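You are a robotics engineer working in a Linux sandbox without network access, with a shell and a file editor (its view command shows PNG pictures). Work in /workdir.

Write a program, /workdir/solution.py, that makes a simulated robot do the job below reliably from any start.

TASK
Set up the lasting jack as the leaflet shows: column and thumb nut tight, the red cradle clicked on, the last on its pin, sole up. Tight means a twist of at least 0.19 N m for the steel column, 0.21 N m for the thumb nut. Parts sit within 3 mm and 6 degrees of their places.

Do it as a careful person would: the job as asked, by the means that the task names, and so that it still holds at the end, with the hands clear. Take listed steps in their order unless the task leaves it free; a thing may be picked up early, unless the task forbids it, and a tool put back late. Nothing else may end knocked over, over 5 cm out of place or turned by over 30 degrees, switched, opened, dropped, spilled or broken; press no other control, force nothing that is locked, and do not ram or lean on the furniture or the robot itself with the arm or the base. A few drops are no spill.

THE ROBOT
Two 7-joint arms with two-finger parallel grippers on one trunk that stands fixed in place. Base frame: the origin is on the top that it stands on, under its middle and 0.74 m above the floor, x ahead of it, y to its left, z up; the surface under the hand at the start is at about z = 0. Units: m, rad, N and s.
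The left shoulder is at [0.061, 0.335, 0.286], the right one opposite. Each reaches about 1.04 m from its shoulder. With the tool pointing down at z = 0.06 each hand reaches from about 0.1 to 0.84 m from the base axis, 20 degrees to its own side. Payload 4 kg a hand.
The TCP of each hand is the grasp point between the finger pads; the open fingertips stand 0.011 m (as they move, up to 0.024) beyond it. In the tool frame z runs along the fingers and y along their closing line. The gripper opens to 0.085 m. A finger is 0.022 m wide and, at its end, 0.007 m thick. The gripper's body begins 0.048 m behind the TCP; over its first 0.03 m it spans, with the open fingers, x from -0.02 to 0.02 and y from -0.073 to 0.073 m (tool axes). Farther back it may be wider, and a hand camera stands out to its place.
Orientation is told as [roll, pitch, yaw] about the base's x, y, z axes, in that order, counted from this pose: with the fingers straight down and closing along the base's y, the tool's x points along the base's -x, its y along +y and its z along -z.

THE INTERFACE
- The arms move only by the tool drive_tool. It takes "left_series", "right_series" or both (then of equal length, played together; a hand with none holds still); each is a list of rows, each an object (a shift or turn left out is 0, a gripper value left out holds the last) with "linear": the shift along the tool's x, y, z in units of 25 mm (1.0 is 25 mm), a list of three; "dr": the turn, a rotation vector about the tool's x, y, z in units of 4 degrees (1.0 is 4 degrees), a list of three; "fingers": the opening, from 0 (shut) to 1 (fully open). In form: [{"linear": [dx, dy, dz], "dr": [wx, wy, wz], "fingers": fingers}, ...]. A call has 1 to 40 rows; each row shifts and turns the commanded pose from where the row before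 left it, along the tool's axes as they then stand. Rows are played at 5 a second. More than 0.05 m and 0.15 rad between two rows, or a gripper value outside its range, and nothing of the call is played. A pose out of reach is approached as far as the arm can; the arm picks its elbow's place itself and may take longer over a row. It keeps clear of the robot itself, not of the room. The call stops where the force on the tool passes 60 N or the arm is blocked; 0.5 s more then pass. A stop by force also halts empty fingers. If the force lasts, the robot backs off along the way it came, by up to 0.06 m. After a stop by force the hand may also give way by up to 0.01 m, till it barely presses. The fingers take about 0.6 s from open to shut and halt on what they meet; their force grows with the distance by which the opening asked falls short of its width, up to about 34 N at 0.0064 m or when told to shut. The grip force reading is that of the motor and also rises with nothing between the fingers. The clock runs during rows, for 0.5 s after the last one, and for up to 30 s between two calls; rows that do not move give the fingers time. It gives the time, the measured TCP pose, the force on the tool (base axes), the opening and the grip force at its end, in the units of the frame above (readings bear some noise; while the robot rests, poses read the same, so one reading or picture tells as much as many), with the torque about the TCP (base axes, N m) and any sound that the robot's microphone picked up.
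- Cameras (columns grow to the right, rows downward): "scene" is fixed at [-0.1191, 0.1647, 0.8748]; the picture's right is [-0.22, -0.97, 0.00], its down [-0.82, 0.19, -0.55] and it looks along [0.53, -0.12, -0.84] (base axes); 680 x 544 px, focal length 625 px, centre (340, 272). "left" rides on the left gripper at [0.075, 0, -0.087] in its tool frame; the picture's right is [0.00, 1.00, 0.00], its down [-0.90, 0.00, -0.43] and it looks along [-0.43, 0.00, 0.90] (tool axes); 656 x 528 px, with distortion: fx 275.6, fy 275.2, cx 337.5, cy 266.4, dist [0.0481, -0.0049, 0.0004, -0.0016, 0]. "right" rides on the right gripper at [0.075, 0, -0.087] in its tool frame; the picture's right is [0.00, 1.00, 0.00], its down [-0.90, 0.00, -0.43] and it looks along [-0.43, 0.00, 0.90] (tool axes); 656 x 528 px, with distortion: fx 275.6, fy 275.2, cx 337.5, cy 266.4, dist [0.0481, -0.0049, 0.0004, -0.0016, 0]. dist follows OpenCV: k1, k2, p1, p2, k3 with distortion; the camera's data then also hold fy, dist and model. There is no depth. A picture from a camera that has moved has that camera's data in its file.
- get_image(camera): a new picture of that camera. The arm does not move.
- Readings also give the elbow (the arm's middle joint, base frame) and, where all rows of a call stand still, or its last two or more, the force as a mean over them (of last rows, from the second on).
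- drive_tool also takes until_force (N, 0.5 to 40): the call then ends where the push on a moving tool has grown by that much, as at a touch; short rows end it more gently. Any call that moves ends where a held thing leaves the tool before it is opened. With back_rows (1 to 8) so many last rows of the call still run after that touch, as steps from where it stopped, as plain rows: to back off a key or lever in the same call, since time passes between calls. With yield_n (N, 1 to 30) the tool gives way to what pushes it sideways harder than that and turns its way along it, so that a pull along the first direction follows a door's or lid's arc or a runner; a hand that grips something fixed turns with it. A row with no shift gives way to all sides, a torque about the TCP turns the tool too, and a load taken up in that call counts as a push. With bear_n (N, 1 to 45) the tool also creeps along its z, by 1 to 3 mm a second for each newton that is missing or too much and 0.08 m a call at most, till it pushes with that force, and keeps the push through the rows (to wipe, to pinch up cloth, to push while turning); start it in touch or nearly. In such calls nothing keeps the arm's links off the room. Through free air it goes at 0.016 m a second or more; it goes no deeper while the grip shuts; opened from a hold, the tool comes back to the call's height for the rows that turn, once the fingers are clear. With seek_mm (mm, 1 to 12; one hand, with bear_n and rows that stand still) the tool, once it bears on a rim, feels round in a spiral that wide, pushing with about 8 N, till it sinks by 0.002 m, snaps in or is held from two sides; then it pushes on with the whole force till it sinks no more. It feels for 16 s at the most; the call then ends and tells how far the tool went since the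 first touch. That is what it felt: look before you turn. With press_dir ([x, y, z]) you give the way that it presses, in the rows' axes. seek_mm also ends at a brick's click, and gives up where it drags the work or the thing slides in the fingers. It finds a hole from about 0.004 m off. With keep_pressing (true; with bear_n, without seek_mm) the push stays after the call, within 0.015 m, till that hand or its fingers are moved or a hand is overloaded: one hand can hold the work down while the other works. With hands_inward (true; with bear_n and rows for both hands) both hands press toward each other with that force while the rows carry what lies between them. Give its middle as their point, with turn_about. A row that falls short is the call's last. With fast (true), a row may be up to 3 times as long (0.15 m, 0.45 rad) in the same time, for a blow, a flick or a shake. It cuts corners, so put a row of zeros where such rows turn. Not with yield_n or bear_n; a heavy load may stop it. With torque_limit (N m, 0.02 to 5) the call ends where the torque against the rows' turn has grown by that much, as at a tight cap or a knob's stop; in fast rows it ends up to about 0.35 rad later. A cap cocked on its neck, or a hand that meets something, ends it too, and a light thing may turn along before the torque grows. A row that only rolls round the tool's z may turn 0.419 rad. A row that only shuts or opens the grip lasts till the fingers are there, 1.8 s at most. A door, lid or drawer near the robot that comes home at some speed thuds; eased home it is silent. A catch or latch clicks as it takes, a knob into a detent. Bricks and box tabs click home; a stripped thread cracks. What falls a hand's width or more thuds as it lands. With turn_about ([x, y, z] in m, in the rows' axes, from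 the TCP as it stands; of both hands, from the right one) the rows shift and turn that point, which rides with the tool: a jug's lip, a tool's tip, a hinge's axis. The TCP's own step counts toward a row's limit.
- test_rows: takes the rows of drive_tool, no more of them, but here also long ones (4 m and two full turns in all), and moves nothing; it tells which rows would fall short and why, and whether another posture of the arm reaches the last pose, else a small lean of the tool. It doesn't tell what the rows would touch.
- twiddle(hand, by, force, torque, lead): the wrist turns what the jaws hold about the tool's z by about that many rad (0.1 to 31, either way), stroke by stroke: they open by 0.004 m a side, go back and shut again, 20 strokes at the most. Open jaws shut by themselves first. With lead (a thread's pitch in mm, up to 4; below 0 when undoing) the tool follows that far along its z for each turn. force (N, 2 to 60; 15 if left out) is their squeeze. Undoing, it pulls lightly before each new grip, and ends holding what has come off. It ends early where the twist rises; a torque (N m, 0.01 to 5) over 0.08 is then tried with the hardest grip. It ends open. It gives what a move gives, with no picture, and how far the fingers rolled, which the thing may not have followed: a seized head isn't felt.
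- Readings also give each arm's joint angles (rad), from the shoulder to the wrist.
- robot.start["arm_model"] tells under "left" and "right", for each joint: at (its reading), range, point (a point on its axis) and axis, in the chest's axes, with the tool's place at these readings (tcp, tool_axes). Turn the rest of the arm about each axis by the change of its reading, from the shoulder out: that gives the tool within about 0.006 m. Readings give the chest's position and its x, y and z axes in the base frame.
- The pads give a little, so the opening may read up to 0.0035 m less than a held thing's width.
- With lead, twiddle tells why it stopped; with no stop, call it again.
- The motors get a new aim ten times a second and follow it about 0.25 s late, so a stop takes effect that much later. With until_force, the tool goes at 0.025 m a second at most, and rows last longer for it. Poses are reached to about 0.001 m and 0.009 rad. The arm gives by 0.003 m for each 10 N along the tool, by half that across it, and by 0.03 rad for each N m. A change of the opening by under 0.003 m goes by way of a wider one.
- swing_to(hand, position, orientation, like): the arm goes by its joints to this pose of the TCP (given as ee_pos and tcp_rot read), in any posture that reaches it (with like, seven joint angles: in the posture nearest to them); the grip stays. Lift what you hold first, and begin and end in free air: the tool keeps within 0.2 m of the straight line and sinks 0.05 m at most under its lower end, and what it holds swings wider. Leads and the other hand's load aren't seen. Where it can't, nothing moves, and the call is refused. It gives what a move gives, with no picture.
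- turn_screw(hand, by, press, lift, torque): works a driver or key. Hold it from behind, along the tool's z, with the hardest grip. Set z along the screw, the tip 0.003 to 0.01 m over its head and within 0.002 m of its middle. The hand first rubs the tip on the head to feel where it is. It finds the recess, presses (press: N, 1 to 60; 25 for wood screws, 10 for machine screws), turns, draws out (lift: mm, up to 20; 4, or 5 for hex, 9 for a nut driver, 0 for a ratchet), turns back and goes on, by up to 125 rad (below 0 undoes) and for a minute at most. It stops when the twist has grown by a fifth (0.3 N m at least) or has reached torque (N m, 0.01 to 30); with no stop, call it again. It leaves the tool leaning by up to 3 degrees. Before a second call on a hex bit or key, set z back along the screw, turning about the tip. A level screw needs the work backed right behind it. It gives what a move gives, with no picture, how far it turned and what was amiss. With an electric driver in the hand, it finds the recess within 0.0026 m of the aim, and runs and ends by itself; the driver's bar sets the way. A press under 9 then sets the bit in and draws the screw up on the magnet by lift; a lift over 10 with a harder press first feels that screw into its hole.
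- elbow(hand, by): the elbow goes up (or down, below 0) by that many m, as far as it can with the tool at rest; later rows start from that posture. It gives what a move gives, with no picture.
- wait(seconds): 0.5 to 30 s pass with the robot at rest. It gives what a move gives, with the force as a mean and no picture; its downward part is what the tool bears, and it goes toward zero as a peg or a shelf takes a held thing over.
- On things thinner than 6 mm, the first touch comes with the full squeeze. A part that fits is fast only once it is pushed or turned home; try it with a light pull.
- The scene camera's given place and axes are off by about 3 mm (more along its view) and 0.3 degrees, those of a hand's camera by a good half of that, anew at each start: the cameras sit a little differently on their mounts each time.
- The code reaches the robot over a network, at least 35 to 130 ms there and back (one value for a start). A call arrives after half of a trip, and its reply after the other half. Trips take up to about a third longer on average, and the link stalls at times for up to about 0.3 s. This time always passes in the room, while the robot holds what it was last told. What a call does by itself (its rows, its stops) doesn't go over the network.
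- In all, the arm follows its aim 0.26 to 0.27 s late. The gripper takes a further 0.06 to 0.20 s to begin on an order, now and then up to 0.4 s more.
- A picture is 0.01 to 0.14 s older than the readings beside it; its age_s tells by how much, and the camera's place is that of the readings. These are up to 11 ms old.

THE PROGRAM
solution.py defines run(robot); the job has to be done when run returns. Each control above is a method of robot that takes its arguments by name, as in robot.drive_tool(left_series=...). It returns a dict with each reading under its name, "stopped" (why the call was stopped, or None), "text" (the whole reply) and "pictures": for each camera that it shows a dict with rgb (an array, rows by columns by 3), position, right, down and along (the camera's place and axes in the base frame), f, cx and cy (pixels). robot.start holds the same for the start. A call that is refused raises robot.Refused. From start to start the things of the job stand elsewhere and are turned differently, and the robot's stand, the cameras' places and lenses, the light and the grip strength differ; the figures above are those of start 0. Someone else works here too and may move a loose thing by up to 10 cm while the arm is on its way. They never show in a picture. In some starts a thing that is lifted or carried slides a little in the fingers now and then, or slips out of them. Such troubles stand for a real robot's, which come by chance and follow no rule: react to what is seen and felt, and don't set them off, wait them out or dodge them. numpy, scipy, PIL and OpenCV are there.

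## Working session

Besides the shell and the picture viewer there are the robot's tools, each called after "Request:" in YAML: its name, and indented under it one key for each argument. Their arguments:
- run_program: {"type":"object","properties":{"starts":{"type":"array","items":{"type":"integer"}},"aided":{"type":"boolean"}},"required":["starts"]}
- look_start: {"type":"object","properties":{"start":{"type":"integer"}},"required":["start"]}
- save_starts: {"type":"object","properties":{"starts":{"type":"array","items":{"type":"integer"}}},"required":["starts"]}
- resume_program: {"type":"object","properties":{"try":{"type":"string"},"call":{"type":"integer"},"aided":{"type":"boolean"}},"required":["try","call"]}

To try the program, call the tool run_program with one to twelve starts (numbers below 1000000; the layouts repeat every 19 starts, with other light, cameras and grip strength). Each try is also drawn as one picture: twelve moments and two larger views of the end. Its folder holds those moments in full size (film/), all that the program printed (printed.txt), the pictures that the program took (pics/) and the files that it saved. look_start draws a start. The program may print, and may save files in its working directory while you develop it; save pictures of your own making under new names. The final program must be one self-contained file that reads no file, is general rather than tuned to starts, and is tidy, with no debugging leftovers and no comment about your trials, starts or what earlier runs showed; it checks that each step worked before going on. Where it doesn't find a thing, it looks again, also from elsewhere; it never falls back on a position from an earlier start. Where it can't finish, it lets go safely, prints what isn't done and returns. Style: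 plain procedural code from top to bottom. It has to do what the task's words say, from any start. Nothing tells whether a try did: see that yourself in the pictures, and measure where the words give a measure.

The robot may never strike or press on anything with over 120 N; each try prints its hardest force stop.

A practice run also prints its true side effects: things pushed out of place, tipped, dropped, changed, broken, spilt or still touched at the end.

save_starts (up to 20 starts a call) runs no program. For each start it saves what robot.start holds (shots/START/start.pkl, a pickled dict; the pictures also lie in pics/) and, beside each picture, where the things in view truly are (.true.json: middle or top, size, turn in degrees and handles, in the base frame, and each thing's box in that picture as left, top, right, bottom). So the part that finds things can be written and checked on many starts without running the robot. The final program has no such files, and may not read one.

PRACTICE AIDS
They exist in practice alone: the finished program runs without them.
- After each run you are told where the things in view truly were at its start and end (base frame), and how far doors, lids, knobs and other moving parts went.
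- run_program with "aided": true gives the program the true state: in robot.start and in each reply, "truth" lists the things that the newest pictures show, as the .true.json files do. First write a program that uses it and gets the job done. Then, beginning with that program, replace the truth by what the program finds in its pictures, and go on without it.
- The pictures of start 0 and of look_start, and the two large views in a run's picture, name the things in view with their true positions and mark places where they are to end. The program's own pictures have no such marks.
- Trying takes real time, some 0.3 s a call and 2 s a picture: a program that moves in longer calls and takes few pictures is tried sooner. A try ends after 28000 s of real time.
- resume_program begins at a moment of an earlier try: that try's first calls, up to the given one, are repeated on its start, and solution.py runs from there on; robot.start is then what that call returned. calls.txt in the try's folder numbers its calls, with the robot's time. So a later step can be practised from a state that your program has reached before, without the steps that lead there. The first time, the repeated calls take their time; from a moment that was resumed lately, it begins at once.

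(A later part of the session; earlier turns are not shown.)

```bash
cd /workdir; ls; wc -l src/*; cat dev/mk.sh; cat src/a_base.py
```

```text
dev
pics
runs
shots
solution.py
src
start0
  239 src/a_base.py
  373 src/b_arm.py
  420 src/c_see.py
  194 src/d_look.py
  288 src/e_plan.py
  345 src/f_job.py
 1859 total
#!/bin/bash
# mk.sh [dev]
cd /workdir; cat src/a_base.py src/b_arm.py src/c_see.py src/d_look.py src/e_plan.py src/f_job.py > solution.py
[ "$1" = dev ] && cat dev/tail.py >> solution.py
[ -n "$2" ] && cat $2 >> solution.py
python -m py_compile solution.py && wc -l solution.py; rm -rf __pycache__
"""Sets up the lasting jack: column, pin, slide, spacer, nut, cradle, last.

Lengths are in m, except in the drawings of the parts (mm). Poses are 4 x 4
matrices. A grasp is the pose of the tool in the frame of the part it holds.
"""
from functools import lru_cache
from itertools import islice, product

import cv2
import numpy as np
from scipy.spatial import ConvexHull
from scipy.spatial.transform import Rotation

HANDS = ("left", "right")
OTHER = {"left": "right", "right": "left"}
SIDE = {"left": 1, "right": -1}
OPEN = 0.085
UP = np.array([0.0, 0.0, 1.0])
RANDOM = np.random.default_rng(0)

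LINK = {}   # the robot
READ = {}   # its newest readings
ARM = {}    # the kinematics of each arm
MOUNT = {}  # each camera's deviation from its given place
ROOM = {}   # the bench's outline, the wall, the colour of the wood
WHERE = {}  # the pose of each thing that lies or is fitted somewhere
HELD = {}   # for each hand that holds a part: its name, the grasp and its width
MISSING = {}  # parts that are to be searched for, with the place to begin at
DONE = []   # the parts that are fitted and checked
HEARD = []  # the sounds picked up while working on the present part
SETBACKS = []  # what went wrong with the present part


class Trouble(Exception):
    """A step did not work out; the text says why."""


# ---------------------------------------------------------------- poses

def pose(position=(0, 0, 0), turn=(0, 0, 0)):
    """A pose from a position and a rotation vector or matrix."""
    T = np.eye(4)
    T[:3, :3] = turn if np.ndim(turn) == 2 else cv2.Rodrigues(np.array(turn, float))[0]
    T[:3, 3] = position
    return T


def spin(angle):
    return pose(turn=(0, 0, angle))


def inverse(T):
    return pose(-T[:3, 3] @ T[:3, :3], T[:3, :3].T)


def apply(T, points):
    return np.asarray(points) @ T[:3, :3].T + T[:3, 3]


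def unit(v):
    return v / (np.linalg.norm(v, axis=-1, keepdims=True) + 1e-12)


def squared_up(R):
    u, _, vt = np.linalg.svd(R)
    return u @ vt


def turn_between(A, B):
    """The rotation vector from pose A to pose B, in A's axes."""
    return Rotation.from_matrix(A[:3, :3].T @ B[:3, :3]).as_rotvec()


def gap(A, B):
    return np.linalg.norm(A[:3, 3] - B[:3, 3])


def raised(T, height):
    return pose((0, 0, height)) @ T


def backed(T, distance):
    return T @ pose((0, 0, -distance))


def pointing(position, along, closing):
    """A tool pose from the way the fingers point and the line they close on."""
    return pose(position, np.column_stack([np.cross(closing, along), closing, along]))


DOWN = pose(turn=np.diag([-1.0, 1.0, -1.0]))


# ---------------------------------------------------------------- the things

def lathe(profile, at=(0, 0), sides=24):
    a = np.arange(sides) * 2 * np.pi / sides
    return np.array([np.c_[at[0] + r * np.cos(a), at[1] + r * np.sin(a), np.full(sides, z)]
                     for r, z in profile])


def block(x0, x1, y0, y1, z0, z1):
    return np.array([[(x0, y0, z), (x1, y0, z), (x1, y1, z), (x0, y1, z)] for z in (z0, z1)], float)


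def rounded_slab(half_x, half_y, radius, height):
    a = np.concatenate([np.linspace(0, np.pi / 2, 5) + k * np.pi / 2 for k in range(4)])
    corner = np.repeat([(1, 1), (-1, 1), (-1, -1), (1, -1)], 5, 0) * (half_x - radius, half_y - radius)
    outline = corner + radius * np.c_[np.cos(a), np.sin(a)]
    return np.array([np.c_[outline, np.full(20, z)] for z in (0, height)])


def last_body():
    # Cross sections from heel to toe: x, middle y, sole z, top z, four half widths going up.
    sections = [
        (-77.3, 0.5, 3.8, 22.0, 4.7, 4.0, 3.0, 2.0), (-74, 1.0, 0.7, 44.3, 14.9, 10.5, 6.1, 2.3),
        (-69, 1.0, 0.3, 61.8, 20.5, 15.7, 8.5, 3.9), (-61, 1.0, 0.3, 66.0, 25.8, 20.0, 10.5, 7.7),
        (-45, 0.4, 0.3, 66.0, 26.8, 20.2, 12.4, 8.7), (-20, 0.0, 0.3, 66.0, 25.8, 20.3, 12.0, 7.0),
        (-8, 0.0, 0.3, 60.4, 26.6, 20.4, 13.4, 6.3), (6, 0.1, 0.0, 48.5, 28.9, 24.0, 14.5, 5.7),
        (20, 0.5, 0.0, 37.6, 31.5, 27.7, 16.7, 5.3), (36, 0.8, 0.0, 31.2, 33.2, 31.3, 18.4, 5.6),
        (52, 1.6, 0.0, 26.5, 30.6, 29.4, 17.8, 5.7), (64, 1.8, 0.6, 24.0, 25.6, 24.5, 15.8, 4.8),
        (72, 2.3, 2.3, 20.6, 17.5, 17.5, 12.2, 4.2), (77.4, 2.3, 7.9, 15.1, 6.3, 5.7, 2.4, 2.2)]
    rings = []
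    for x, y, sole, top, w0, w1, w2, w3 in sections:
        height = top - sole
        welt = min(7, 0.3 * height)
        half = np.array([(0.85 * w0, 0), (0.97 * w0, 0.35 * welt), (w0, welt),
                         (w1, welt + 0.45 * (height - welt)), (w2, welt + 0.85 * (height - welt)), (w3, height)])
        rings.append(np.c_[np.full(12, x), np.vstack([half, half[::-1] * (-1, 1)]) + (y, sole)])
    return np.array(rings)


def cradle_body():
    stations = [(-29, 22), (-27, 22), (-20, 16), (20, 16), (27, 22), (29, 22)]
    return np.array([[(-11, y, 0), (-11, y, z), (11, y, z), (11, y, 0)] for y, z in stations], float)


def leaflet_body():
    return np.array([[(x, -96, 0), (x, 96, 0), (x, 55, 265)] for x in (-210, 210)], float)


def bore(radius, at, z):
    """The mouth of a hole, drawn as a thin disc."""
    return lathe([(radius, z), (radius, z + 0.05)], at, 16)


def make_model(colour, solids, round_=False, smooth=False):
    """A mesh of stacked rings, with samples of its edges and of its skin."""
    vertices, faces, boxes, count = [], [], [], 0
    for rings in solids:
        m, n = rings.shape[:2]
        i = np.arange(n)
        j = (i + 1) % n
        for a in count + n * np.arange(m - 1):
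            faces += [np.c_[a + i, a + j, a + n + j], np.c_[a + i, a + n + j, a + n + i]]
        end = count + m * n
        faces += [np.c_[count + j, count + i, np.full(n, end)], np.c_[end - n + i, end - n + j, np.full(n, end + 1)]]
        v = np.vstack([rings.reshape(-1, 3), rings[0].mean(0), rings[-1].mean(0)]) / 1000
        vertices.append(v)
        boxes.append((pose((v.max(0) + v.min(0)) / 2), np.ptp(v, axis=0) / 2))
        count = end + 2
    V, F = np.vstack(vertices), np.vstack(faces)
    corners = V[F]
    cross = np.cross(corners[:, 1] - corners[:, 0], corners[:, 2] - corners[:, 0])
    normals, areas = unit(cross), np.linalg.norm(cross, axis=1) / 2
    size = np.ptp(V, axis=0).max()

    owner = {(f[k], f[(k + 1) % 3]): i for i, f in enumerate(F) for k in range(3)}
    edges = []
    for (a, b), f in owner.items():
        g = owner[b, a]
        if a < b and normals[f] @ normals[g] < 0.99999:
            n = max(1, round(np.linalg.norm(V[a] - V[b]) / (0.0012 + size / 50)))
            edges += [(*(V[a] + (V[b] - V[a]) * (k + 0.5) / n), *unit(V[b] - V[a]), f, g) for k in range(n)]
    edges = np.array(edges)
    pair = edges[:, 6:].astype(int)
    crease = ((normals[pair[:, 0]] * normals[pair[:, 1]]).sum(1) < 0.88) & (not smooth)

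    n = int(np.clip(areas.sum() / 0.004 ** 2, 200, 2000))
    on_face = RANDOM.choice(len(F), n, p=areas / areas.sum())
    skin = (corners[on_face] * RANDOM.dirichlet((1, 1, 1), n)[:, :, None]).sum(1)
    cloud = np.vstack([edges[:, :3], skin])
    cloud = cloud[np.unique(np.round(cloud / 0.003), axis=0, return_index=True)[1]]
    volumes = np.linalg.det(corners)
    return dict(colour=colour, round=round_, size=size, vertices=V, corners=corners, normals=normals, boxes=boxes,
                edge=edges[:, :3], tangent=edges[:, 3:6], pair=pair, crease=crease, skin=skin, on_face=on_face,
                cloud=cloud, centre=volumes @ corners.sum(1) / 4 / volumes.sum())


PLATE_HALF, PLATE_TOP = np.array([0.125, 0.05]), 0.016
SHORT_STUD, LONG_STUD, POST = -75.0, 88.0, 21.5
LAST_HOLE = (-41.6, 1.2, 66.0)
MODEL = {
    "plate": make_model("blue", [
        rounded_slab(124.8, 49.9, 12, 15.8), block(13, 103, 15.6, 23, 16, 20.3), block(13, 103, -23, -15.6, 16, 20.3),
        lathe([(6, 16), (6, 27), (5, 28)], (SHORT_STUD, 0), 12), lathe([(4, 16), (4, 44), (3, 45)], (LONG_STUD, 0), 12)]
        + [bore(4.7, (x, y), 16.85) for x in (-110, 110) for y in (-38, 38)]),
    "leaflet": make_model("paper", [leaflet_body()]),
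    "holder": make_model("pine", [block(-30, 30, -30, 30, 0, 16), block(-7, 7, -7, 7, 16, 16.05)]),
    "column": make_model("steel", [lathe([(16, 0), (16, 51), (16.3, 52), (16.3, 75), (6, 75), (6, 55)])], True),
    "pin": make_model("brass", [lathe([(5.7, 0), (5.7, 20), (12.5, 20), (12.5, 28), (4.7, 28), (4.7, 50.5),
                                       (3.2, 52)])], True),
    "slide": make_model("steel", [block(-50, 50, -15, 15, 0, 10), block(-44, -26, -9, 9, 10, 104.5),
                                  block(-40, -30, -5, 5, 104.5, 113), bore(4.5, (31.5, 0), 10)]),
    "spacer": make_model("black", [lathe([(4.4, 4.4), (4.4, 0), (12.9, 0), (12.9, 9), (4.4, 9), (4.4, 4.6)])], True),
    "nut": make_model("brass", [lathe([(4.3, 8.9), (4.3, 0), (10, 0), (10, 6), (15.7, 6), (15.7, 18), (4.3, 18),
                                       (4.3, 9.1)])], True),
    "cradle": make_model("red", [cradle_body()]),
    "last": make_model("green", [last_body(), bore(5.5, LAST_HOLE[:2], 66.05)], smooth=True),
}

ORDER = ("column", "pin", "slide", "spacer", "nut", "cradle", "last")


def in_plate(x, y, z, turn=(0, 0, 0)):
    return pose(np.array([x, y, z]) / 1000, turn)


# Each part's place on the plate, and how far above that it first meets what it goes onto.
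SEAT = {"column": in_plate(SHORT_STUD, 0, 16), "pin": in_plate(SHORT_STUD, 0, 71),
        "slide": in_plate(POST + 35, 0, 16), "spacer": in_plate(LONG_STUD, 0, 26), "nut": in_plate(LONG_STUD, 0, 35),
        "cradle": in_plate(POST, 0, 120.5),
        "last": in_plate(SHORT_STUD - LAST_HOLE[0], LAST_HOLE[1], 99 + LAST_HOLE[2], (np.pi, 0, 0))}
ENTRY = {"column": 0.012, "pin": 0.020, "slide": 0.029, "spacer": 0.019, "nut": 0.010, "cradle": 0.0085, "last": 0.024}
# For the threaded parts: how far they screw down, their pitch, and the twist that counts as tight.
THREAD = {"column": (0.007, 0.00175, 0.19), "nut": (0.007, 0.00125, 0.21)}


def seat(name):
    return WHERE["plate"] @ SEAT[name]


def symmetries(name):
    turns = 24 if MODEL[name]["round"] else 2 if name == "cradle" else 1
    return [spin(2 * np.pi * k / turns) for k in range(turns)]


def centre(name, T):
    return apply(T, MODEL[name]["centre"])
```

```bash
cd /workdir; cat src/b_arm.py
```

```text
# ---------------------------------------------------------------- kinematics

PARKED = np.array([0, -0.3, 0, 1.3, 0, 1.1, 0])  # the posture in which an idle arm is out of the way


def learn_arms(start):
    chest = np.array(start["chest position"])
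    for hand in HANDS:
        given = start["arm_model"][hand]
        arm = ARM[hand] = dict(at=np.array(given["at"]), range=np.array(given["range"]),
                               points=np.array(given["point"]) + chest, axes=unit(np.array(given["axis"])),
                               tool=pose(given["tcp"] + chest, squared_up(np.transpose(given["tool_axes"]))))
        T, points, axes = forward(hand, np.zeros(7))
        arm.update(signs=np.sign(axes.sum(1)), shoulder=points[1], upright=T[:3, :3],
                   lengths=np.diff([points[1, 2], points[3, 2], points[5, 2], T[2, 3]]))


def forward(hand, q):
    """The tool's pose at these joint angles, and each joint's point and axis."""
    arm = ARM[hand]
    R, shift = np.eye(3), np.zeros(3)
    points, axes = np.zeros((7, 3)), np.zeros((7, 3))
    for i in range(7):
        points[i], axes[i] = R @ arm["points"][i] + shift, R @ arm["axes"][i]
        R = R @ cv2.Rodrigues(arm["axes"][i] * (q[i] - arm["at"][i]))[0]
        shift = points[i] - R @ arm["points"][i]
    return pose(shift, R) @ arm["tool"], points, axes


def follow(hand, q, goal):
    """The posture that the arm takes when it is driven from q to a pose close by."""
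    for _ in range(3):
        T, points, axes = forward(hand, q)
        error = np.r_[goal[:3, 3] - T[:3, 3], cv2.Rodrigues(goal[:3, :3] @ T[:3, :3].T)[0].ravel()]
        J = np.r_[np.cross(axes, T[:3, 3] - points).T, axes.T]
        q = q + J.T @ np.linalg.solve(J @ J.T + 1e-5 * np.eye(6), error)
    return q


def within_range(hand, q, spare=0.06):
    low, high = ARM[hand]["range"].T
    return bool(np.all(q > low + spare) and np.all(q < high - spare) and q[3] > 0.3)


def zyz(R, sign):
    return [np.arctan2(sign * R[1, 2], sign * R[0, 2]), sign * np.arccos(np.clip(R[2, 2], -1, 1)),
            np.arctan2(sign * R[2, 1], -sign * R[2, 0])]


def postures(hand, goal, swivels=(0.0, 0.3, -0.3, 0.65, -0.65)):
    """Yields elbow-up postures that reach the pose, the most natural first."""
    arm = ARM[hand]
    upper, fore, reach = arm["lengths"]
    wrist = goal[:3, 3] - reach * goal[:3, 2] - arm["shoulder"]
    span = np.linalg.norm(wrist)
    if not 0.25 < span < upper + fore - 0.008:
        return
    way = wrist / span
    along = (upper ** 2 - fore ** 2 + span ** 2) / (2 * span)
    top = unit(UP - way * way[2]) * np.sqrt(upper ** 2 - along ** 2)
    for swivel in swivels:
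        elbow = along * way + top * np.cos(swivel) + np.cross(way, top) * np.sin(swivel) * SIDE[hand]
        z, f = elbow / upper, (wrist - elbow) / fore
        y = unit(np.cross(z, f))
        shoulder = min((zyz(np.column_stack([np.cross(y, z), y, z]), s) for s in (1, -1)), key=lambda a: abs(a[2]))
        rest = np.array([np.cross(y, f), y, f]) @ goal[:3, :3] @ arm["upright"].T
        q = np.r_[shoulder, np.arccos(z @ f), zyz(rest, 1)] * arm["signs"]
        if within_range(hand, q):
            q = follow(hand, q, goal)
            if within_range(hand, q):
                yield q


# ---------------------------------------------------------------- clearance

def fingertip(width):
    """How far the fingertips stand beyond the TCP at this opening."""
    return 0.024 - 0.057 + np.sqrt(0.057 ** 2 - (width / 2 - 0.005) ** 2)


@lru_cache
def hand_boxes(width):
    """The hand as boxes in the tool frame: pose, half sizes and padding of each."""
    y, z = width / 2, fingertip(width)
    bars = [((y + 0.004, z), (y + 0.004, z - 0.012), 0.011, 0.004, 0.0),
            ((y + 0.0075, z - 0.010), (y + 0.0075, z - 0.042), 0.011, 0.0075, 0.0),
            ((y + 0.004, z - 0.047), (y + 0.032, z - 0.047), 0.018, 0.007, 0.001),
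            ((y + 0.026, z - 0.048), (0.062, -0.078), 0.018, 0.007, 0.002),
            ((y + 0.010, z - 0.046), (0.016, -0.084), 0.018, 0.005, 0.001)]
    boxes = []
    for a, b, half_x, thick, padding in bars:
        for side in (1, -1):
            a3, b3 = np.array([0, side * a[0], a[1]]), np.array([0, side * b[0], b[1]])
            along = unit(b3 - a3)
            boxes.append((pointing((a3 + b3) / 2, along, np.array([0, along[2], -along[1]])),
                          (half_x, thick, np.linalg.norm(b3 - a3) / 2), padding))
    return boxes + [(pose(middle), half, padding) for middle, half, padding in [
        ((0, 0, -0.075), (0.019, 0.030, 0.026), 0.001), ((0, 0, -0.088), (0.018, 0.066, 0.012), 0.003),
        ((0.021, 0, -0.099), (0.077, 0.018, 0.019), 0.004), ((0.050, 0, -0.150), (0.033, 0.047, 0.014), 0.004),
        ((0, 0, -0.205), (0, 0, 0.090), 0.046)]]


def part_boxes(name, grasp):
    return [(inverse(grasp) @ T, half, 0.0) for T, half in MODEL[name]["boxes"]]


def pack(boxes):
    return tuple(np.array(column, float) for column in zip(*boxes))


def beads(a, b, radius, step=0.03):
    """A rod as a row of balls (x, y, z, radius)."""
    line = np.linspace(a, b, int(np.linalg.norm(np.subtract(a, b)) / step) + 2)
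    return np.c_[line, np.full(len(line), radius)]


def as_balls(points, radius=0.0):
    return np.c_[points, np.full(len(points), radius)]


def stand_balls():
    """The pole with its bracket and the feet of the arms."""
    rods = [beads((0, 0, 0), (0, 0, 0.035), 0.048, 0.01), beads((0, 0, 0.09), (-0.16, 0, 0.72), 0.02, 0.02),
            beads((-0.16, 0, 0.72), (-0.16, 0, 0.85), 0.022), beads((-0.17, 0, 0.88), (-0.11, 0, 0.88), 0.075)]
    rods += [beads((-0.105, y, 0.088), (0.06, y, 0.088), 0.014, 0.01) for y in (-0.017, 0, 0.017)]
    for hand in HANDS:
        x, y, z = ARM[hand]["shoulder"]
        rods += [beads((x, y, 0), (x, y, 0.17), 0.05, 0.02), beads((x, y, 0.2), (x, y, z), 0.062),
                 beads((x - 0.022, y, 0), (x - 0.022, y, 0.1), 0.042, 0.02)]
    return np.vstack(rods)


def limb_balls(points):
    elbow = points[3]
    return np.vstack([beads(0.6 * points[1] + 0.4 * elbow, elbow, 0.06), beads(elbow, points[5], 0.055)])


def hand_balls(T, width):
    balls = []
    for box, half, padding in hand_boxes(width):
        grid = np.meshgrid(*[np.linspace(-h, h, int(np.ceil(h / 0.006)) + 1) for h in half])
        balls.append(as_balls(apply(T @ box, np.reshape(grid, (3, -1)).T), padding))
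    return np.vstack(balls)


def arm_balls(hand, q, width):
    """A whole arm with its hand, as an obstacle."""
    T, points, _ = forward(hand, q)
    return np.vstack([limb_balls(points), beads(points[1], points[3], 0.06), hand_balls(T, width)])


def obstacles(hand, without=(), other_arm=None):
    """Everything that this hand must keep clear of, as balls; the other arm as it stands or as given."""
    other = OTHER[hand]
    balls = [stand_balls(), arm_balls(other, joints(other), opening(other)) if other_arm is None else other_arm]
    for name, T in WHERE.items():
        if name not in without:
            balls.append(as_balls(apply(T, MODEL[name]["cloud"]), 0.012 if name == "leaflet" else 0.0005))
    if other in HELD and HELD[other]["name"] not in without:
        balls.append(as_balls(apply(held_pose(other), MODEL[HELD[other]["name"]]["cloud"])))
    return np.asfortranarray(np.vstack(balls))


def box_gap(T, packed, balls):
    """The least distance, up to 0.04, between boxes that ride on the pose T and the balls."""
    frames, halves, paddings = packed
    local = T[:3, :3].T @ balls.T[:3] - (T[:3, 3] @ T[:3, :3])[:, None]
    extent = np.einsum("bij,bj->bi", np.abs(frames[:, :3, :3]), halves) + paddings[:, None]
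    low, high = (frames[:, :3, 3] - extent).min(0), (frames[:, :3, 3] + extent).max(0)
    near = np.maximum(low[:, None] - local, local - high[:, None]).max(0) - balls[:, 3] < 0.04
    if not near.any():
        return 0.04
    inside = frames[:, :3, :3].transpose(0, 2, 1) @ (local[:, near] - frames[:, :3, 3:])
    beyond = np.abs(inside) - halves[:, :, None]
    distance = np.sqrt((np.maximum(beyond, 0) ** 2).sum(1)) + np.minimum(beyond.max(1), 0)
    return min(0.04, (distance - paddings[:, None] - balls[near, 3]).min())


def lowest_point(T, packed, plane):
    """How far the boxes stay in front of a plane."""
    frames, halves, paddings = packed
    world = T @ frames
    height = world[:, :3, 3] @ plane[:3] + plane[3]
    return (height - (np.abs(plane[:3] @ world[:, :3, :3]) * halves).sum(1) - paddings).min()


def arm_gap(hand, q, packed, balls):
    """The least distance from the hand or its arm to anything else."""
    T, points, _ = forward(hand, q)
    shoulder = beads(points[1], 0.3 * points[1] + 0.7 * points[3], 0.055)
    least = min(box_gap(T, packed, balls), box_gap(T, packed, shoulder),
                *(lowest_point(T, packed, plane) for plane in ROOM["planes"]))
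    for a, b, radius in ((0.6 * points[1] + 0.4 * points[3], points[3], 0.06), (points[3], points[5], 0.055)):
        high = balls[balls[:, 2] + balls[:, 3] > min(a[2], b[2]) - radius - 0.04].T
        offsets = high[:3] - a[:, None]
        offsets -= np.outer(b - a, np.clip((b - a) @ offsets / ((b - a) @ (b - a)), 0, 1))
        distance = np.sqrt((offsets ** 2).sum(0)) - high[3]
        ends = ROOM["planes"] @ np.array([[*a, 1], [*b, 1]]).T
        least = min(least, distance.min(initial=1) - radius, ends.min() - radius)
    return least


def carried_boxes(hand):
    load = part_boxes(HELD[hand]["name"], HELD[hand]["grasp"]) if hand in HELD else []
    return pack(hand_boxes(opening(hand)) + load)


def between(A, B, step, turn_step):
    """Evenly spaced poses after A, up to and with B."""
    turn = turn_between(A, B)
    n = int(max(1, np.ceil(gap(A, B) / step), np.ceil(np.linalg.norm(turn) / turn_step)))
    return [pose(A[:3, 3] + (B[:3, 3] - A[:3, 3]) * s, (A @ pose(turn=turn * s))[:3, :3])
            for s in np.arange(1, n + 1) / n]


def drivable(hand, q, goals, packed, balls, margin):
    """The posture after straight moves through the goals, or None if they can't be made."""
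    for goal in goals:
        for T in between(forward(hand, q)[0], goal, 0.02, 0.2):
            q = follow(hand, q, T)
            if not within_range(hand, q, 0.03) or gap(forward(hand, q)[0], T) > 0.002:
                return None
            if arm_gap(hand, q, packed, balls) < margin:
                return None
    return q


def route(hand, start, goal, packed, balls):
    """Postures that lead from start to goal with room to spare, or None."""
    ends = [(forward(hand, q)[0], arm_gap(hand, q, packed, balls) - 0.002) for q in (start, goal)]

    def roomy(q):
        T = forward(hand, q)[0]
        return arm_gap(hand, q, packed, balls) >= min([0.022] + [room + 0.15 * gap(T, end) for end, room in ends])

    def free(*stops):
        for a, b in zip(stops, stops[1:]):
            n = int(np.abs(b - a) @ (0.5, 0.6, 0.4, 0.5, 0.25, 0.3, 0.12) / 0.025) + 2
            if not all(roomy(a + (b - a) * i / n) for i in sorted(range(1, n), key=lambda i: i % 4)):
                return False
        return True

    def over(q, height):
        T = forward(hand, q)[0]
        for _ in range(int(max(0, height - T[2, 3]) / 0.02)):
            T = raised(T, 0.02)
            higher = follow(hand, q, T)
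            if not within_range(hand, higher):
                break
            q = higher
        return q

    if free(start, goal):
        return [goal]
    for height in (0.13, 0.2, 0.28, 0.38):
        a, b = over(start, height), over(goal, height)
        if free(a, b) and free(start, a) and free(b, goal):
            return [a, b, goal]
    a, b = (high if free(low, high) else low for low, high in ((start, over(start, 0.25)), (goal, over(goal, 0.25))))
    for attempt in range(60):
        via = (a + b + PARKED * (attempt % 2)) / (2 + attempt % 2)
        via += RANDOM.normal(size=7) * (0.5, 0.3, 0.2, 0.3, 0.3, 0.3, 1.0) * min(1, attempt / 10)
        if within_range(hand, via) and roomy(via) and free(a, via, b):
            return [a, via, b, goal]
    return None


# ---------------------------------------------------------------- moving

def call(control, **arguments):
    try:
        reply = getattr(LINK["robot"], control)(**arguments)
    except LINK["robot"].Refused as refusal:
        raise Trouble(f"{control} was refused: {refusal}") from refusal
    READ.update(reply)
    HEARD.extend(reply["heard"].split(", ") if reply.get("heard") else [])
    return reply


def tool(hand):
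    return pose(READ[hand + "_ee_pos"], Rotation.from_euler("xyz", READ[hand + "_tcp_rot"]).as_matrix()) @ DOWN


def joints(hand):
    return np.array(READ[hand + "_joint angles"])


def opening(hand):
    return float(np.clip(READ[hand + "_grip_width"], 0, OPEN))


def held_pose(hand):
    return tool(hand) @ inverse(HELD[hand]["grasp"])


def rows_between(A, B, step=0.03, turn_step=0.13):
    rows = []
    for T in between(A, B, step, turn_step):
        rows.append({"linear": (apply(inverse(A), T[:3, 3]) / 0.025).tolist(),
                     "dr": (turn_between(A, T) / np.radians(4)).tolist()})
        A = T
    return rows


def drive(hand, rows, **options):
    return call("drive_tool", **{hand + "_series": rows}, **options)


def glide(hand, goal, step=0.02, **options):
    """A straight move; tells why it stopped short, if it did."""
    return drive(hand, rows_between(tool(hand), goal, max(step, gap(tool(hand), goal) / 36)) + [{}] * 3,
                 **options)["stopped"]


def settle(hand, goal, tolerance=0.0004):
    """Brings the tool to the pose as exactly as the arm allows; tells whether nothing was in its way."""
    for _ in range(5):
        stopped = glide(hand, goal, until_force=6)
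        check_hold(hand)
        error = apply(inverse(goal), tool(hand)[:3, 3]) * (1, 1, 0.4)
        if stopped or np.linalg.norm(error) < tolerance and np.linalg.norm(turn_between(tool(hand), goal)) < 0.008:
            break
    return gap(tool(hand), goal) < 0.003


def set_fingers(hand, width):
    drive(hand, [{"fingers": float(np.clip(width / OPEN, 0, 1))}, {}, {}])


def check_hold(hand):
    """Notices a part that has left the fingers."""
    if hand in HELD and opening(hand) < 0.55 * HELD[hand]["width"]:
        name, where = HELD[hand]["name"], held_pose(hand)
        del HELD[hand]
        MISSING[name] = where[:3, 3] * (1, 1, 0)
        raise Trouble(f"the {name} slipped out of the fingers")


def swing(hand, goal, hop_size=1.0):
    """Goes to a posture along the straight line between the joint angles."""
    start = joints(hand)
    hops = int(np.ceil((np.abs(goal - start) / (0.8, 0.6, 0.8, 0.7, 1.0, 0.9, 2.6)).max() / hop_size))
    for hop in range(1, hops + 1):
        q = start + (goal - start) * hop / hops
        T = forward(hand, q)[0]
        try:
            stopped = call("swing_to", hand=hand, position=T[:3, 3].tolist(), like=q.tolist(),
                           orientation=Rotation.from_matrix((T @ DOWN)[:3, :3]).as_euler("xyz").tolist())["stopped"]
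        except Trouble:
            if hop_size < 0.2:
                raise
            swing(hand, goal, hop_size / 2.5)
            return
        check_hold(hand)
        if stopped:
            raise Trouble(f"the {hand} arm was stopped on its way: {stopped}")


def travel(hand, goal):
    """Takes the arm to a posture, round whatever is in between."""
    stops = route(hand, joints(hand), goal, carried_boxes(hand), obstacles(hand))
    if stops is None:
        raise Trouble(f"there is no free way for the {hand} arm")
    for q in stops:
        if np.abs(q - joints(hand)).max() > 0.04:
            swing(hand, q)


def park(hand):
    if np.abs(joints(hand) - PARKED).max() > 0.15:
        travel(hand, PARKED)
```

```bash
cd /workdir; cat src/c_see.py
```

```text
# ---------------------------------------------------------------- pictures

CAMERA_AT = np.array([0.075, 0.0, -0.087])
CAMERA_AXES = pose(turn=(0, -np.arctan2(0.4305, 0.9026), 0)) @ spin(np.pi / 2)


def take_picture(camera):
    """A picture with its camera's data, with the parts of it that the robot hides marked."""
    if camera in HANDS:
        drive(camera, [{}] * 2)
    given = call("get_image", camera=camera)["pictures"][camera]
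    axes = squared_up(np.column_stack([given["right"], given["down"], given["along"]]))
    place = pose(given["position"], axes)
    if camera in HANDS:
        place[:3, 3] = tool(camera)[:3, 3] + axes @ CAMERA_AXES[:3, :3].T @ CAMERA_AT
    rgb = cv2.GaussianBlur(given["rgb"].astype(np.float32), (0, 0), 0.7) + 4
    picture = dict(camera=camera, place=place, rgb=rgb, maps={}, bend=np.array(given.get("dist", np.zeros(5))),
                   focal=np.array([given["f"], given.get("fy", given["f"])]),
                   middle=np.array([given["cx"], given["cy"]]))

    red, green, blue = cv2.split(np.log(rgb[::4, ::4]))
    woody = (np.abs(red - green - 0.3) < 0.16) & (np.abs(green - blue - 0.36) < 0.2) & (green > 3.7)
    if woody.mean() > 0.15 or (camera, "wood") not in ROOM:
        ROOM[camera, "wood"] = np.median(rgb[::4, ::4][woody], 0) if woody.any() else np.array([125, 96, 70])
    picture["wood"] = ROOM[camera, "wood"]

    hidden = picture["hidden"] = np.zeros(rgb.shape[:2], np.uint8)
    balls = np.vstack([stand_balls()] + [limb_balls(forward(hand, joints(hand))[1]) for hand in HANDS])
    local = apply(inverse(place), balls[:, :3])
    for point, radius in zip(local, balls[:, 3]):
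        if point[2] > 0.3 * np.linalg.norm(point):
            cover(picture, point + 1.08 * radius * GLOBE)
    for hand in HANDS:
        for box, half, padding in hand_boxes(opening(hand)):
            cover(picture, apply(inverse(place) @ tool(hand) @ box, LATTICE * (np.array(half) + 0.7 * padding)))
    if "leaflet" in WHERE and not HELD:
        hide_leaflet(picture)
    return picture


LATTICE = np.reshape(np.meshgrid(*[np.linspace(-1, 1, 7)] * 3), (3, -1)).T
SQUARE = LATTICE[LATTICE[:, 2] == 0, :2]
GLOBE = unit(LATTICE[np.abs(LATTICE).max(1) == 1][::3])


def cover(picture, local):
    """Marks as hidden what lies within the outline of these points (in the camera's frame)."""
    local = local[(local[:, 2] > 0.4 * np.linalg.norm(local, axis=1)) & (local[:, 2] > 0.012)]
    if len(local) > 2:
        cv2.fillConvexPoly(picture["hidden"], cv2.convexHull(pixels(picture, local).round().astype(np.int32)), 1)


def camera_pose(picture):
    return picture["place"] @ MOUNT.get(picture["camera"], np.eye(4))


def pixels(picture, local):
    """Where points of the camera's frame appear."""
    depth = np.maximum(local[..., 2], 0.3 * np.linalg.norm(local, axis=-1))
    x, y = local[..., 0] / depth, local[..., 1] / depth
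    k1, k2, p1, p2, k3 = picture["bend"]
    r2 = x * x + y * y
    grow = 1 + r2 * (k1 + r2 * (k2 + r2 * k3))
    bent = [x * grow + 2 * p1 * x * y + p2 * (r2 + 2 * x * x), y * grow + p1 * (r2 + 2 * y * y) + 2 * p2 * x * y]
    return np.stack(bent, -1) * picture["focal"] + picture["middle"]


def seen_at(picture, pixel, height):
    """The point at this height that a pixel shows, or None."""
    flat = cv2.undistortPoints(np.reshape((pixel - picture["middle"]) / picture["focal"], (1, 1, 2)),
                               np.eye(3), picture["bend"]).ravel()
    C = camera_pose(picture)
    ray = C[:3, :3] @ np.r_[flat, 1]
    return C[:3, 3] + ray * (height - C[2, 3]) / ray[2] if ray[2] < -0.2 else None


def sample(image, at, outside=0.0):
    flat = np.reshape(at, (-1, at.shape[-2], 2)).astype(np.float32)
    if not flat.size:
        return np.zeros(at.shape[:-1] + image.shape[2:], np.float32)
    values = cv2.remap(image, flat, None, cv2.INTER_LINEAR, borderValue=outside)
    return values.reshape(at.shape[:-1] + image.shape[2:])


def shown(picture, at):
    return sample(picture["hidden"], at, outside=1) == 0


def ramp(value, low, high):
    return np.clip((value - low) / (high - low), 0, 1)


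def colour_map(picture, colour):
    """How much each pixel looks like a material, judged against the bench's wood."""
    if colour not in picture["maps"]:
        red, light, blue = cv2.split(np.log(picture["rgb"] / picture["wood"]).astype(np.float32))
        redder, yellower = red - light, light - blue
        colder = -redder - yellower
        picture["maps"][colour] = {
            "wood": lambda: ramp(np.abs(redder), 0.2, 0.1) * ramp(np.abs(yellower), 0.3, 0.15),
            "pine": lambda: ramp(light - cv2.blur(light, (15, 15)), -0.15, -0.4) * ramp(np.abs(redder), 0.3, 0.2),
            "green": lambda: ramp(redder, -0.15, -0.3) * ramp(yellower, -0.05, 0.2),
            "red": lambda: ramp(redder, 0.2, 0.5) * ramp(yellower, 0.3, 0.1),
            "brass": lambda: ramp(yellower - 0.8 * redder, 0.12, 0.35) * ramp(redder, -0.27, -0.17),
            "blue": lambda: ramp(colder, 0.65, 0.85),
            "steel": lambda: ramp(colder, 0.22, 0.42) * ramp(colder, 0.85, 0.7) * ramp(light, -0.8, -0.5),
            "black": lambda: ramp(colder, 0.85, 0.72) * np.maximum(ramp(light, -0.1, -0.35) * ramp(colder, 0.15, 0.35),
                                                                   ramp(light, -0.9, -1.25) * ramp(colder, -0.35, -0.2)),
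        }[colour]()
    return picture["maps"][colour]


# ---------------------------------------------------------------- matching a model to pictures

def unhidden(model, points, eye, front):
    """Which points the model's own faces leave in sight of the eye."""
    corners = model["corners"][front]
    u_side, v_side, to_eye = corners[:, 1] - corners[:, 0], corners[:, 2] - corners[:, 0], eye - corners[:, 0]
    rays = points - eye
    det = rays @ np.cross(v_side, u_side).T + 1e-30
    lever = np.cross(to_eye, u_side)
    u, v = rays @ np.cross(v_side, to_eye).T / det, rays @ lever.T / det
    along = (v_side * lever).sum(1) / det
    limit = 1 - 0.0007 / np.linalg.norm(rays, axis=1)
    return ~((u >= 0) & (v >= 0) & (u + v <= 1) & (along > 0) & (along < limit[:, None])).any(1)


def outline(model, picture, placed):
    """The edge samples in sight when the model stands at `placed` in the camera's frame.

    Gives their numbers, pixels and normals in the picture, and which faces are turned to the camera.
    """
    eye = inverse(placed)[:3, 3]
    front = (model["normals"] * (eye - model["corners"][:, 0])).sum(1) > 0
    one, two = front[model["pair"].T]
    index = np.flatnonzero((one != two) | (one & model["crease"]))
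    index = index[unhidden(model, model["edge"][index], eye, front)]
    at = pixels(picture, apply(placed, model["edge"][index]))
    along = unit(pixels(picture, apply(placed, model["edge"][index] + 1e-4 * model["tangent"][index])) - at)
    return index, at, np.c_[-along[:, 1], along[:, 0]], front


def edge_offsets(picture, at, normals, reach):
    """How far along its normal each point is from the likeliest edge, and how clear that edge is."""
    steps = np.arange(-reach - 1, reach + 1.01, 0.5)
    profile = sample(picture["rgb"], at[:, None] + normals[:, None] * steps[:, None]) / picture["wood"][1]
    slope = np.linalg.norm(profile[:, 2:] - profile[:, :-2], axis=2)
    steps = steps[2:-2]
    peak = (slope[:, 1:-1] >= slope[:, :-2]) & (slope[:, 1:-1] >= slope[:, 2:])
    best = np.argmax(np.sqrt(slope[:, 1:-1]) * peak * np.exp(-(steps / reach) ** 2), 1)
    row = np.arange(len(at))
    before, top, after = slope[row, best], slope[row, best + 1], slope[row, best + 2]
    nudge = np.clip(0.5 * (before - after) / np.minimum(before - 2 * top + after, -1e-9), -0.5, 0.5)
    return steps[best] + 0.5 * nudge, ramp(top * peak[row, best], 0.03, 0.11)


def fit_edges(name, pictures, placed, spread, reaches):
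    """The values x that lay the model's edges on those of the pictures.

    placed(x, picture) is the model's pose in the camera's frame; x is expected within `spread` of zero.
    """
    model, spread = MODEL[name], np.array(spread, float)
    x = np.zeros(len(spread))
    for reach in reaches:
        slopes, misses, weights = [], [], []
        for picture in pictures:
            index, at, normals, _ = outline(model, picture, placed(x, picture))
            keep = shown(picture, at + 2 * normals) & shown(picture, at - 2 * normals)
            if keep.sum() < 5:
                continue
            points, at, normals = model["edge"][index[keep]], at[keep], normals[keep]
            offsets, clear = edge_offsets(picture, at, normals, reach)
            moved = [pixels(picture, apply(placed(x + step, picture), points)) for step in 1e-5 * np.eye(len(x))]
            slopes.append(((np.array(moved) - at) * normals).sum(2).T / 1e-5)
            misses.append(offsets)
            weights.append(clear * (0.2 if picture["camera"] == "scene" else 1))
        if not slopes:
            break
        J, miss, weight = np.vstack(slopes), np.concatenate(misses), np.concatenate(weights)
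        step = np.zeros(len(x))
        for scale in (1.0, 0.5, 0.3, 0.3):
            w = weight / (1 + ((miss - J @ step) / (scale * reach)) ** 2) / reach
            step = np.linalg.solve(J.T * w @ J + np.diag(spread ** -2.0), J.T * w @ miss - x / spread ** 2)
        x = x + step
    return x


ON_BENCH = (0.02, 0.02, 1e-5, 1e-5, 1e-5, 0.2)
LOOSE = (0.01, 0.01, 0.004, 0.08, 0.08, 0.1)


def refine(name, T, pictures, spread=ON_BENCH, reaches=(5, 3, 2, 1.5), axes=np.eye(3)):
    """The pose near T that fits the pictures best; `spread` is its freedom along and about the axes."""
    pivot = pose(centre(name, T), axes)

    def moved(x):
        return pivot @ pose(x[:3], x[3:]) @ inverse(pivot) @ T

    fitted = moved(fit_edges(name, pictures, lambda x, p: inverse(camera_pose(p)) @ moved(x), spread, reaches))
    return fitted @ spin(-turn_between(T, fitted)[2]) if MODEL[name]["round"] else fitted


def probes(name, T, picture):
    """Pixels that should have the part's colour, pixels beside them that should not, and its edges."""
    model = MODEL[name]
    placed = inverse(camera_pose(picture)) @ T
    index, at, normals, front = outline(model, picture, placed)
    # Upright steel faces mirror the bench, so only those turned upward show the steel's colour.
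    painted = front & ((model["normals"] @ T[2, :3] > 0.4) | (model["colour"] != "steel"))
    skin = model["skin"][painted[model["on_face"]]][:150]
    skin = skin[unhidden(model, skin, inverse(placed)[:3, 3], front)]
    one, two = painted[model["pair"][index].T]
    beside = (at + normals * np.where(one, 2.5, -2.5)[:, None])[one != two]
    return pixels(picture, apply(placed, skin)), beside, at, normals


def colour_match(name, picture, inside, beside):
    """How well the colours agree with the probes; these may be stacked for many shifts."""
    image = colour_map(picture, MODEL[name]["colour"])
    means = []
    for at, doubt in ((inside, 0.0), (beside, 0.5)):
        free = shown(picture, at)
        means.append(((sample(image, at) * free).sum(-1) + 3 * doubt) / (free.sum(-1) + 3))
    return means[0] * (1 - means[1])


def agreement(name, T, pictures):
    """How well the pictures bear out this pose, from 0 to 1."""
    total, weight = 0.0, 1e-9
    for picture in pictures:
        inside, beside, at, normals = probes(name, T, picture)
        free = shown(picture, at)
        if free.sum() < max(10, 0.25 * len(at)):
            continue
        offsets, clear = edge_offsets(picture, at[free], normals[free], 2.5)
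        edges = np.mean(clear * ramp(np.abs(offsets), 1.8, 0.7))
        colours = edges if name == "holder" else colour_match(name, picture, inside, beside)
        share = free.mean() ** 2 / gap(camera_pose(picture), T) ** 2
        total, weight = total + share * np.sqrt(edges * colours), weight + share
    return total / weight


def best_fit(name, T, pictures, spread=ON_BENCH, axes=np.eye(3)):
    """Refines the pose and tries jumps from there, as edges can lock onto their neighbours; gives pose and worth."""
    def fitted(start):
        result = refine(name, start, pictures, spread, (7, 5, 3, 2, 1.5), axes)
        return result, agreement(name, result, pictures)

    best = fitted(T)
    jumps = [pose(size * axes[:, k]) for k in range(3) if spread[k] > 0.003 for size in (0.007, -0.007)]
    for _ in range(3):
        if best[1] > 0.72:
            break
        other = max((fitted(jump @ best[0]) for jump in jumps), key=lambda f: f[1])
        if other[1] < best[1] + 0.03:
            break
        best = other
    return best


def best_views(point, pictures, count):
    """The pictures that show the place from nearest."""
    ring = point + 0.015 * GLOBE[::6]
    rated = [(shown(p, pixels(p, apply(inverse(camera_pose(p)), ring))).mean()
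              / np.linalg.norm(camera_pose(p)[:3, 3] - point), i) for i, p in enumerate(pictures)]
    return [pictures[i] for worth, i in sorted(rated, reverse=True)[:count] if worth > 0.5]


def resting_poses(name):
    """The ways in which the part can lie on a flat top, the one it was set out in first."""
    model = MODEL[name]
    facets = ConvexHull(model["vertices"]).equations
    heights = -(facets[:, :3] @ model["centre"] + facets[:, 3])
    feet = model["centre"] + facets[:, :3] * heights[:, None]
    stable = (feet @ facets[:, :3].T + facets[:, 3]).max(1) < 2e-5
    poses, downs = [np.eye(4)], [-UP, UP] if name == "spacer" else [-UP]
    for facet in facets[stable][np.argsort(heights[stable])]:
        n = facet[:3]
        if all(abs(n[2] - m[2]) > 0.1 if model["round"] else n @ m < 0.95 for m in downs):
            downs.append(n)
            axis = np.cross(n, -UP) if n[2] < 0.999 else np.array([1.0, 0, 0])
            poses.append(pose((0, 0, -facet[3]), unit(axis) * np.arccos(np.clip(-n[2], -1, 1))))
    return poses


def on_bench(point, border=0.0):
    if "bench" not in ROOM:
        return True
    local = apply(inverse(WHERE["plate"]), point)[..., :2]
    return np.all((local > ROOM["bench"][0] + border) & (local < ROOM["bench"][1] - border), axis=-1)


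def patches(name, pictures):
    """Patches that have the part's colour and about its size: the two clearest at each place."""
    model, found = MODEL[name], []
    for picture in pictures:
        mask = (colour_map(picture, model["colour"]) > 0.5) & (picture["hidden"] == 0)
        _, _, stats, middles = cv2.connectedComponentsWithStats(mask.astype(np.uint8))
        for (left, top, width, height, area), middle in zip(stats[1:], middles[1:]):
            point = seen_at(picture, middle, 0.015) if area > 8 else None
            if point is None or not on_bench(point, -0.03):
                continue
            scale = np.linalg.norm(point - camera_pose(picture)[:3, 3]) / picture["focal"][0]
            share = np.sqrt(area) * scale / model["size"]
            # The holder has the bench's colour; it gives itself away by its small dark hole.
            if 0.12 < share < 1.5 and (name != "holder" or share < 0.28 and area > 0.36 * max(width, height) ** 2):
                whole = shown(picture, (left - 2, top - 2) + (SQUARE + 1) / 2 * (width + 3, height + 3)).mean()
                found.append((whole ** 4 * np.sqrt(area), point, picture, middle))
    chosen = []
    for patch in sorted(found, key=lambda f: -f[0]):
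        if sum(np.linalg.norm(patch[1] - other[1]) < 0.02 + 0.2 * model["size"] for other in chosen) < 2:
            chosen.append(patch)
    return [(picture, middle) for _, _, picture, middle in chosen]


def over_plate(point, border):
    return bool(np.all(np.abs(apply(inverse(WHERE["plate"]), point)[:2]) < PLATE_HALF + border))


def guesses(name, picture, middle, rest):
    """Rough poses in which the part, resting so on the bench or on the plate, would make this patch; best first."""
    model, found = MODEL[name], []
    plain = model["round"] and abs(rest[2, 2]) > 0.99
    for yaw in [0] if plain else np.arange(0, np.pi / 2 if name == "holder" else 2 * np.pi, np.pi / 12):
        T = spin(yaw) @ rest
        up = model["normals"][model["on_face"]] @ T[2, :3] > (0.4 if model["colour"] == "steel" else -0.3)
        heart = apply(T, model["skin"][up].mean(0))
        point = seen_at(picture, middle, heart[2] + PLATE_TOP)
        if name == "plate" or not over_plate(point, 0.003):
            point = seen_at(picture, middle, heart[2])
        T = pose(point - heart) @ T
        shift = np.zeros(2)
        if name == "holder":
            worth = agreement(name, T, [picture])
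        else:
            inside, beside, at, _ = probes(name, T, picture)
            for share in (0.2, 0.05):
                shifts = shift + SQUARE * share * np.ptp(at, axis=0).max()
                worths = colour_match(name, picture, inside + shifts[:, None], beside + shifts[:, None])
                worth, shift = worths.max(), shifts[worths.argmax()]
        moved = seen_at(picture, middle + shift, point[2])
        if moved is not None and worth > 0.15:
            found.append((worth, pose(moved - point) @ T))
    return [T for _, T in sorted(found, key=lambda f: -f[0])]


def find(name, pictures, rests=(np.eye(4),), spread=ON_BENCH):
    """Searches the pictures for a part; gives its likeliest pose and how well that agrees."""
    def views_of(T):
        return best_views(centre(name, T), pictures, 3)

    def promise(T):
        if name == "holder":
            return agreement(name, T, views_of(T))
        return np.mean([colour_match(name, p, *probes(name, T, p)[:2]) for p in views_of(T)] or [0])

    fitted, places = [], patches(name, pictures)
    for rest in rests:
        rough = [T for picture, middle in places for T in guesses(name, picture, middle, rest)[:4]
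                 if not taken(name, centre(name, T))]
        for T in sorted(rough, key=promise, reverse=True)[:10 if len(rests) == 1 else 4]:
            fitted.append(refine(name, T, views_of(T), ON_BENCH, (7, 5, 3, 2)))
    fitted = sorted(fitted, key=lambda T: agreement(name, T, views_of(T)), reverse=True)[:3]
    if fitted and name in ("plate", "slide", "last"):
        middle = pose(apply(fitted[0], MODEL[name]["boxes"][0][0][:3, 3]))
        fitted.append(middle @ spin(np.pi) @ inverse(middle) @ fitted[0])
    return max((best_fit(name, T, views_of(T), spread) for T in fitted), key=lambda f: f[1], default=(None, 0.0))


def taken(name, point):
    """Whether the robot's stand or another part is known to fill this place."""
    balls = [stand_balls()] + [[np.r_[centre(other, T), 0.02]]
                               for other, T in WHERE.items() if other not in (name, "plate")]
    balls = np.vstack(balls)
    return np.any(np.linalg.norm(balls[:, :3] - point, axis=1) < balls[:, 3])


# ---------------------------------------------------------------- the bench

def hide_leaflet(picture):
    corners = MODEL["leaflet"]["cloud"] * (1.02, 1.04, 1.02)
    cover(picture, apply(inverse(camera_pose(picture)) @ WHERE["leaflet"], corners))


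def map_bench(pictures):
    """Finds the bench's edges, the leaflet and the wall behind it from where wood is seen; tells whether it did."""
    cell, plate = 0.005, WHERE["plate"]
    ticks = np.arange(-1, 1.001, cell)
    grid = apply(plate, np.stack(np.meshgrid(ticks, ticks, [0.0]), -1)[:, :, 0])
    wood = np.zeros(grid.shape[:2], np.float32)
    for picture in pictures:
        at = pixels(picture, apply(inverse(camera_pose(picture)), grid))
        wood = np.maximum(wood, sample(colour_map(picture, "wood"), at) * shown(picture, at))
    solid = cv2.morphologyEx((wood > 0.9).astype(np.uint8), cv2.MORPH_OPEN, np.ones((7, 7)))
    _, labels, stats, _ = cv2.connectedComponentsWithStats(solid)
    top = labels == 1 + np.argmax(stats[1:, 4])
    spans = [ticks[top.sum(axis) * cell > 0.2] for axis in (0, 1)]
    ROOM["bench"] = np.array([[span[0] for span in spans], [span[-1] for span in spans]])

    x, y = np.meshgrid(*[np.arange(-55, 56) * cell] * 2)
    best = (-np.inf, None)
    for yaw in np.radians(np.arange(-60, 61, 3)):
        across, deep = np.abs(x * np.cos(yaw) + y * np.sin(yaw)), y * np.cos(yaw) - x * np.sin(yaw)
        foot = (across < 0.21) & (deep > -0.096) & (deep < -0.03)
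        front = (across < 0.21) & (deep < -0.096) & (deep > -0.13)
        sides = (across > 0.21) & (across < 0.245) & (deep > -0.096) & (deep < -0.03)
        fit = cv2.filter2D(wood, -1, (front / front.sum() + sides / sides.sum()) / 2 - foot / foot.sum())
        row, column = np.unravel_index(fit.argmax(), fit.shape)
        if fit.max() > best[0]:
            best = (fit.max(), plate @ pose((ticks[column], ticks[row], 0), (0, 0, yaw)))
    if best[0] < 0.55:
        return False
    WHERE["leaflet"] = refine("leaflet", best[1], pictures, (0.01, 0.01, 1e-5, 1e-5, 1e-5, 0.04))
    for picture in pictures:
        hide_leaflet(picture)
    wall = -plate[:3, 1]
    ROOM["planes"] = np.array([np.r_[UP, 0], np.r_[wall, ROOM["bench"][1, 1] - wall @ plate[:3, 3]]])
    return True
```

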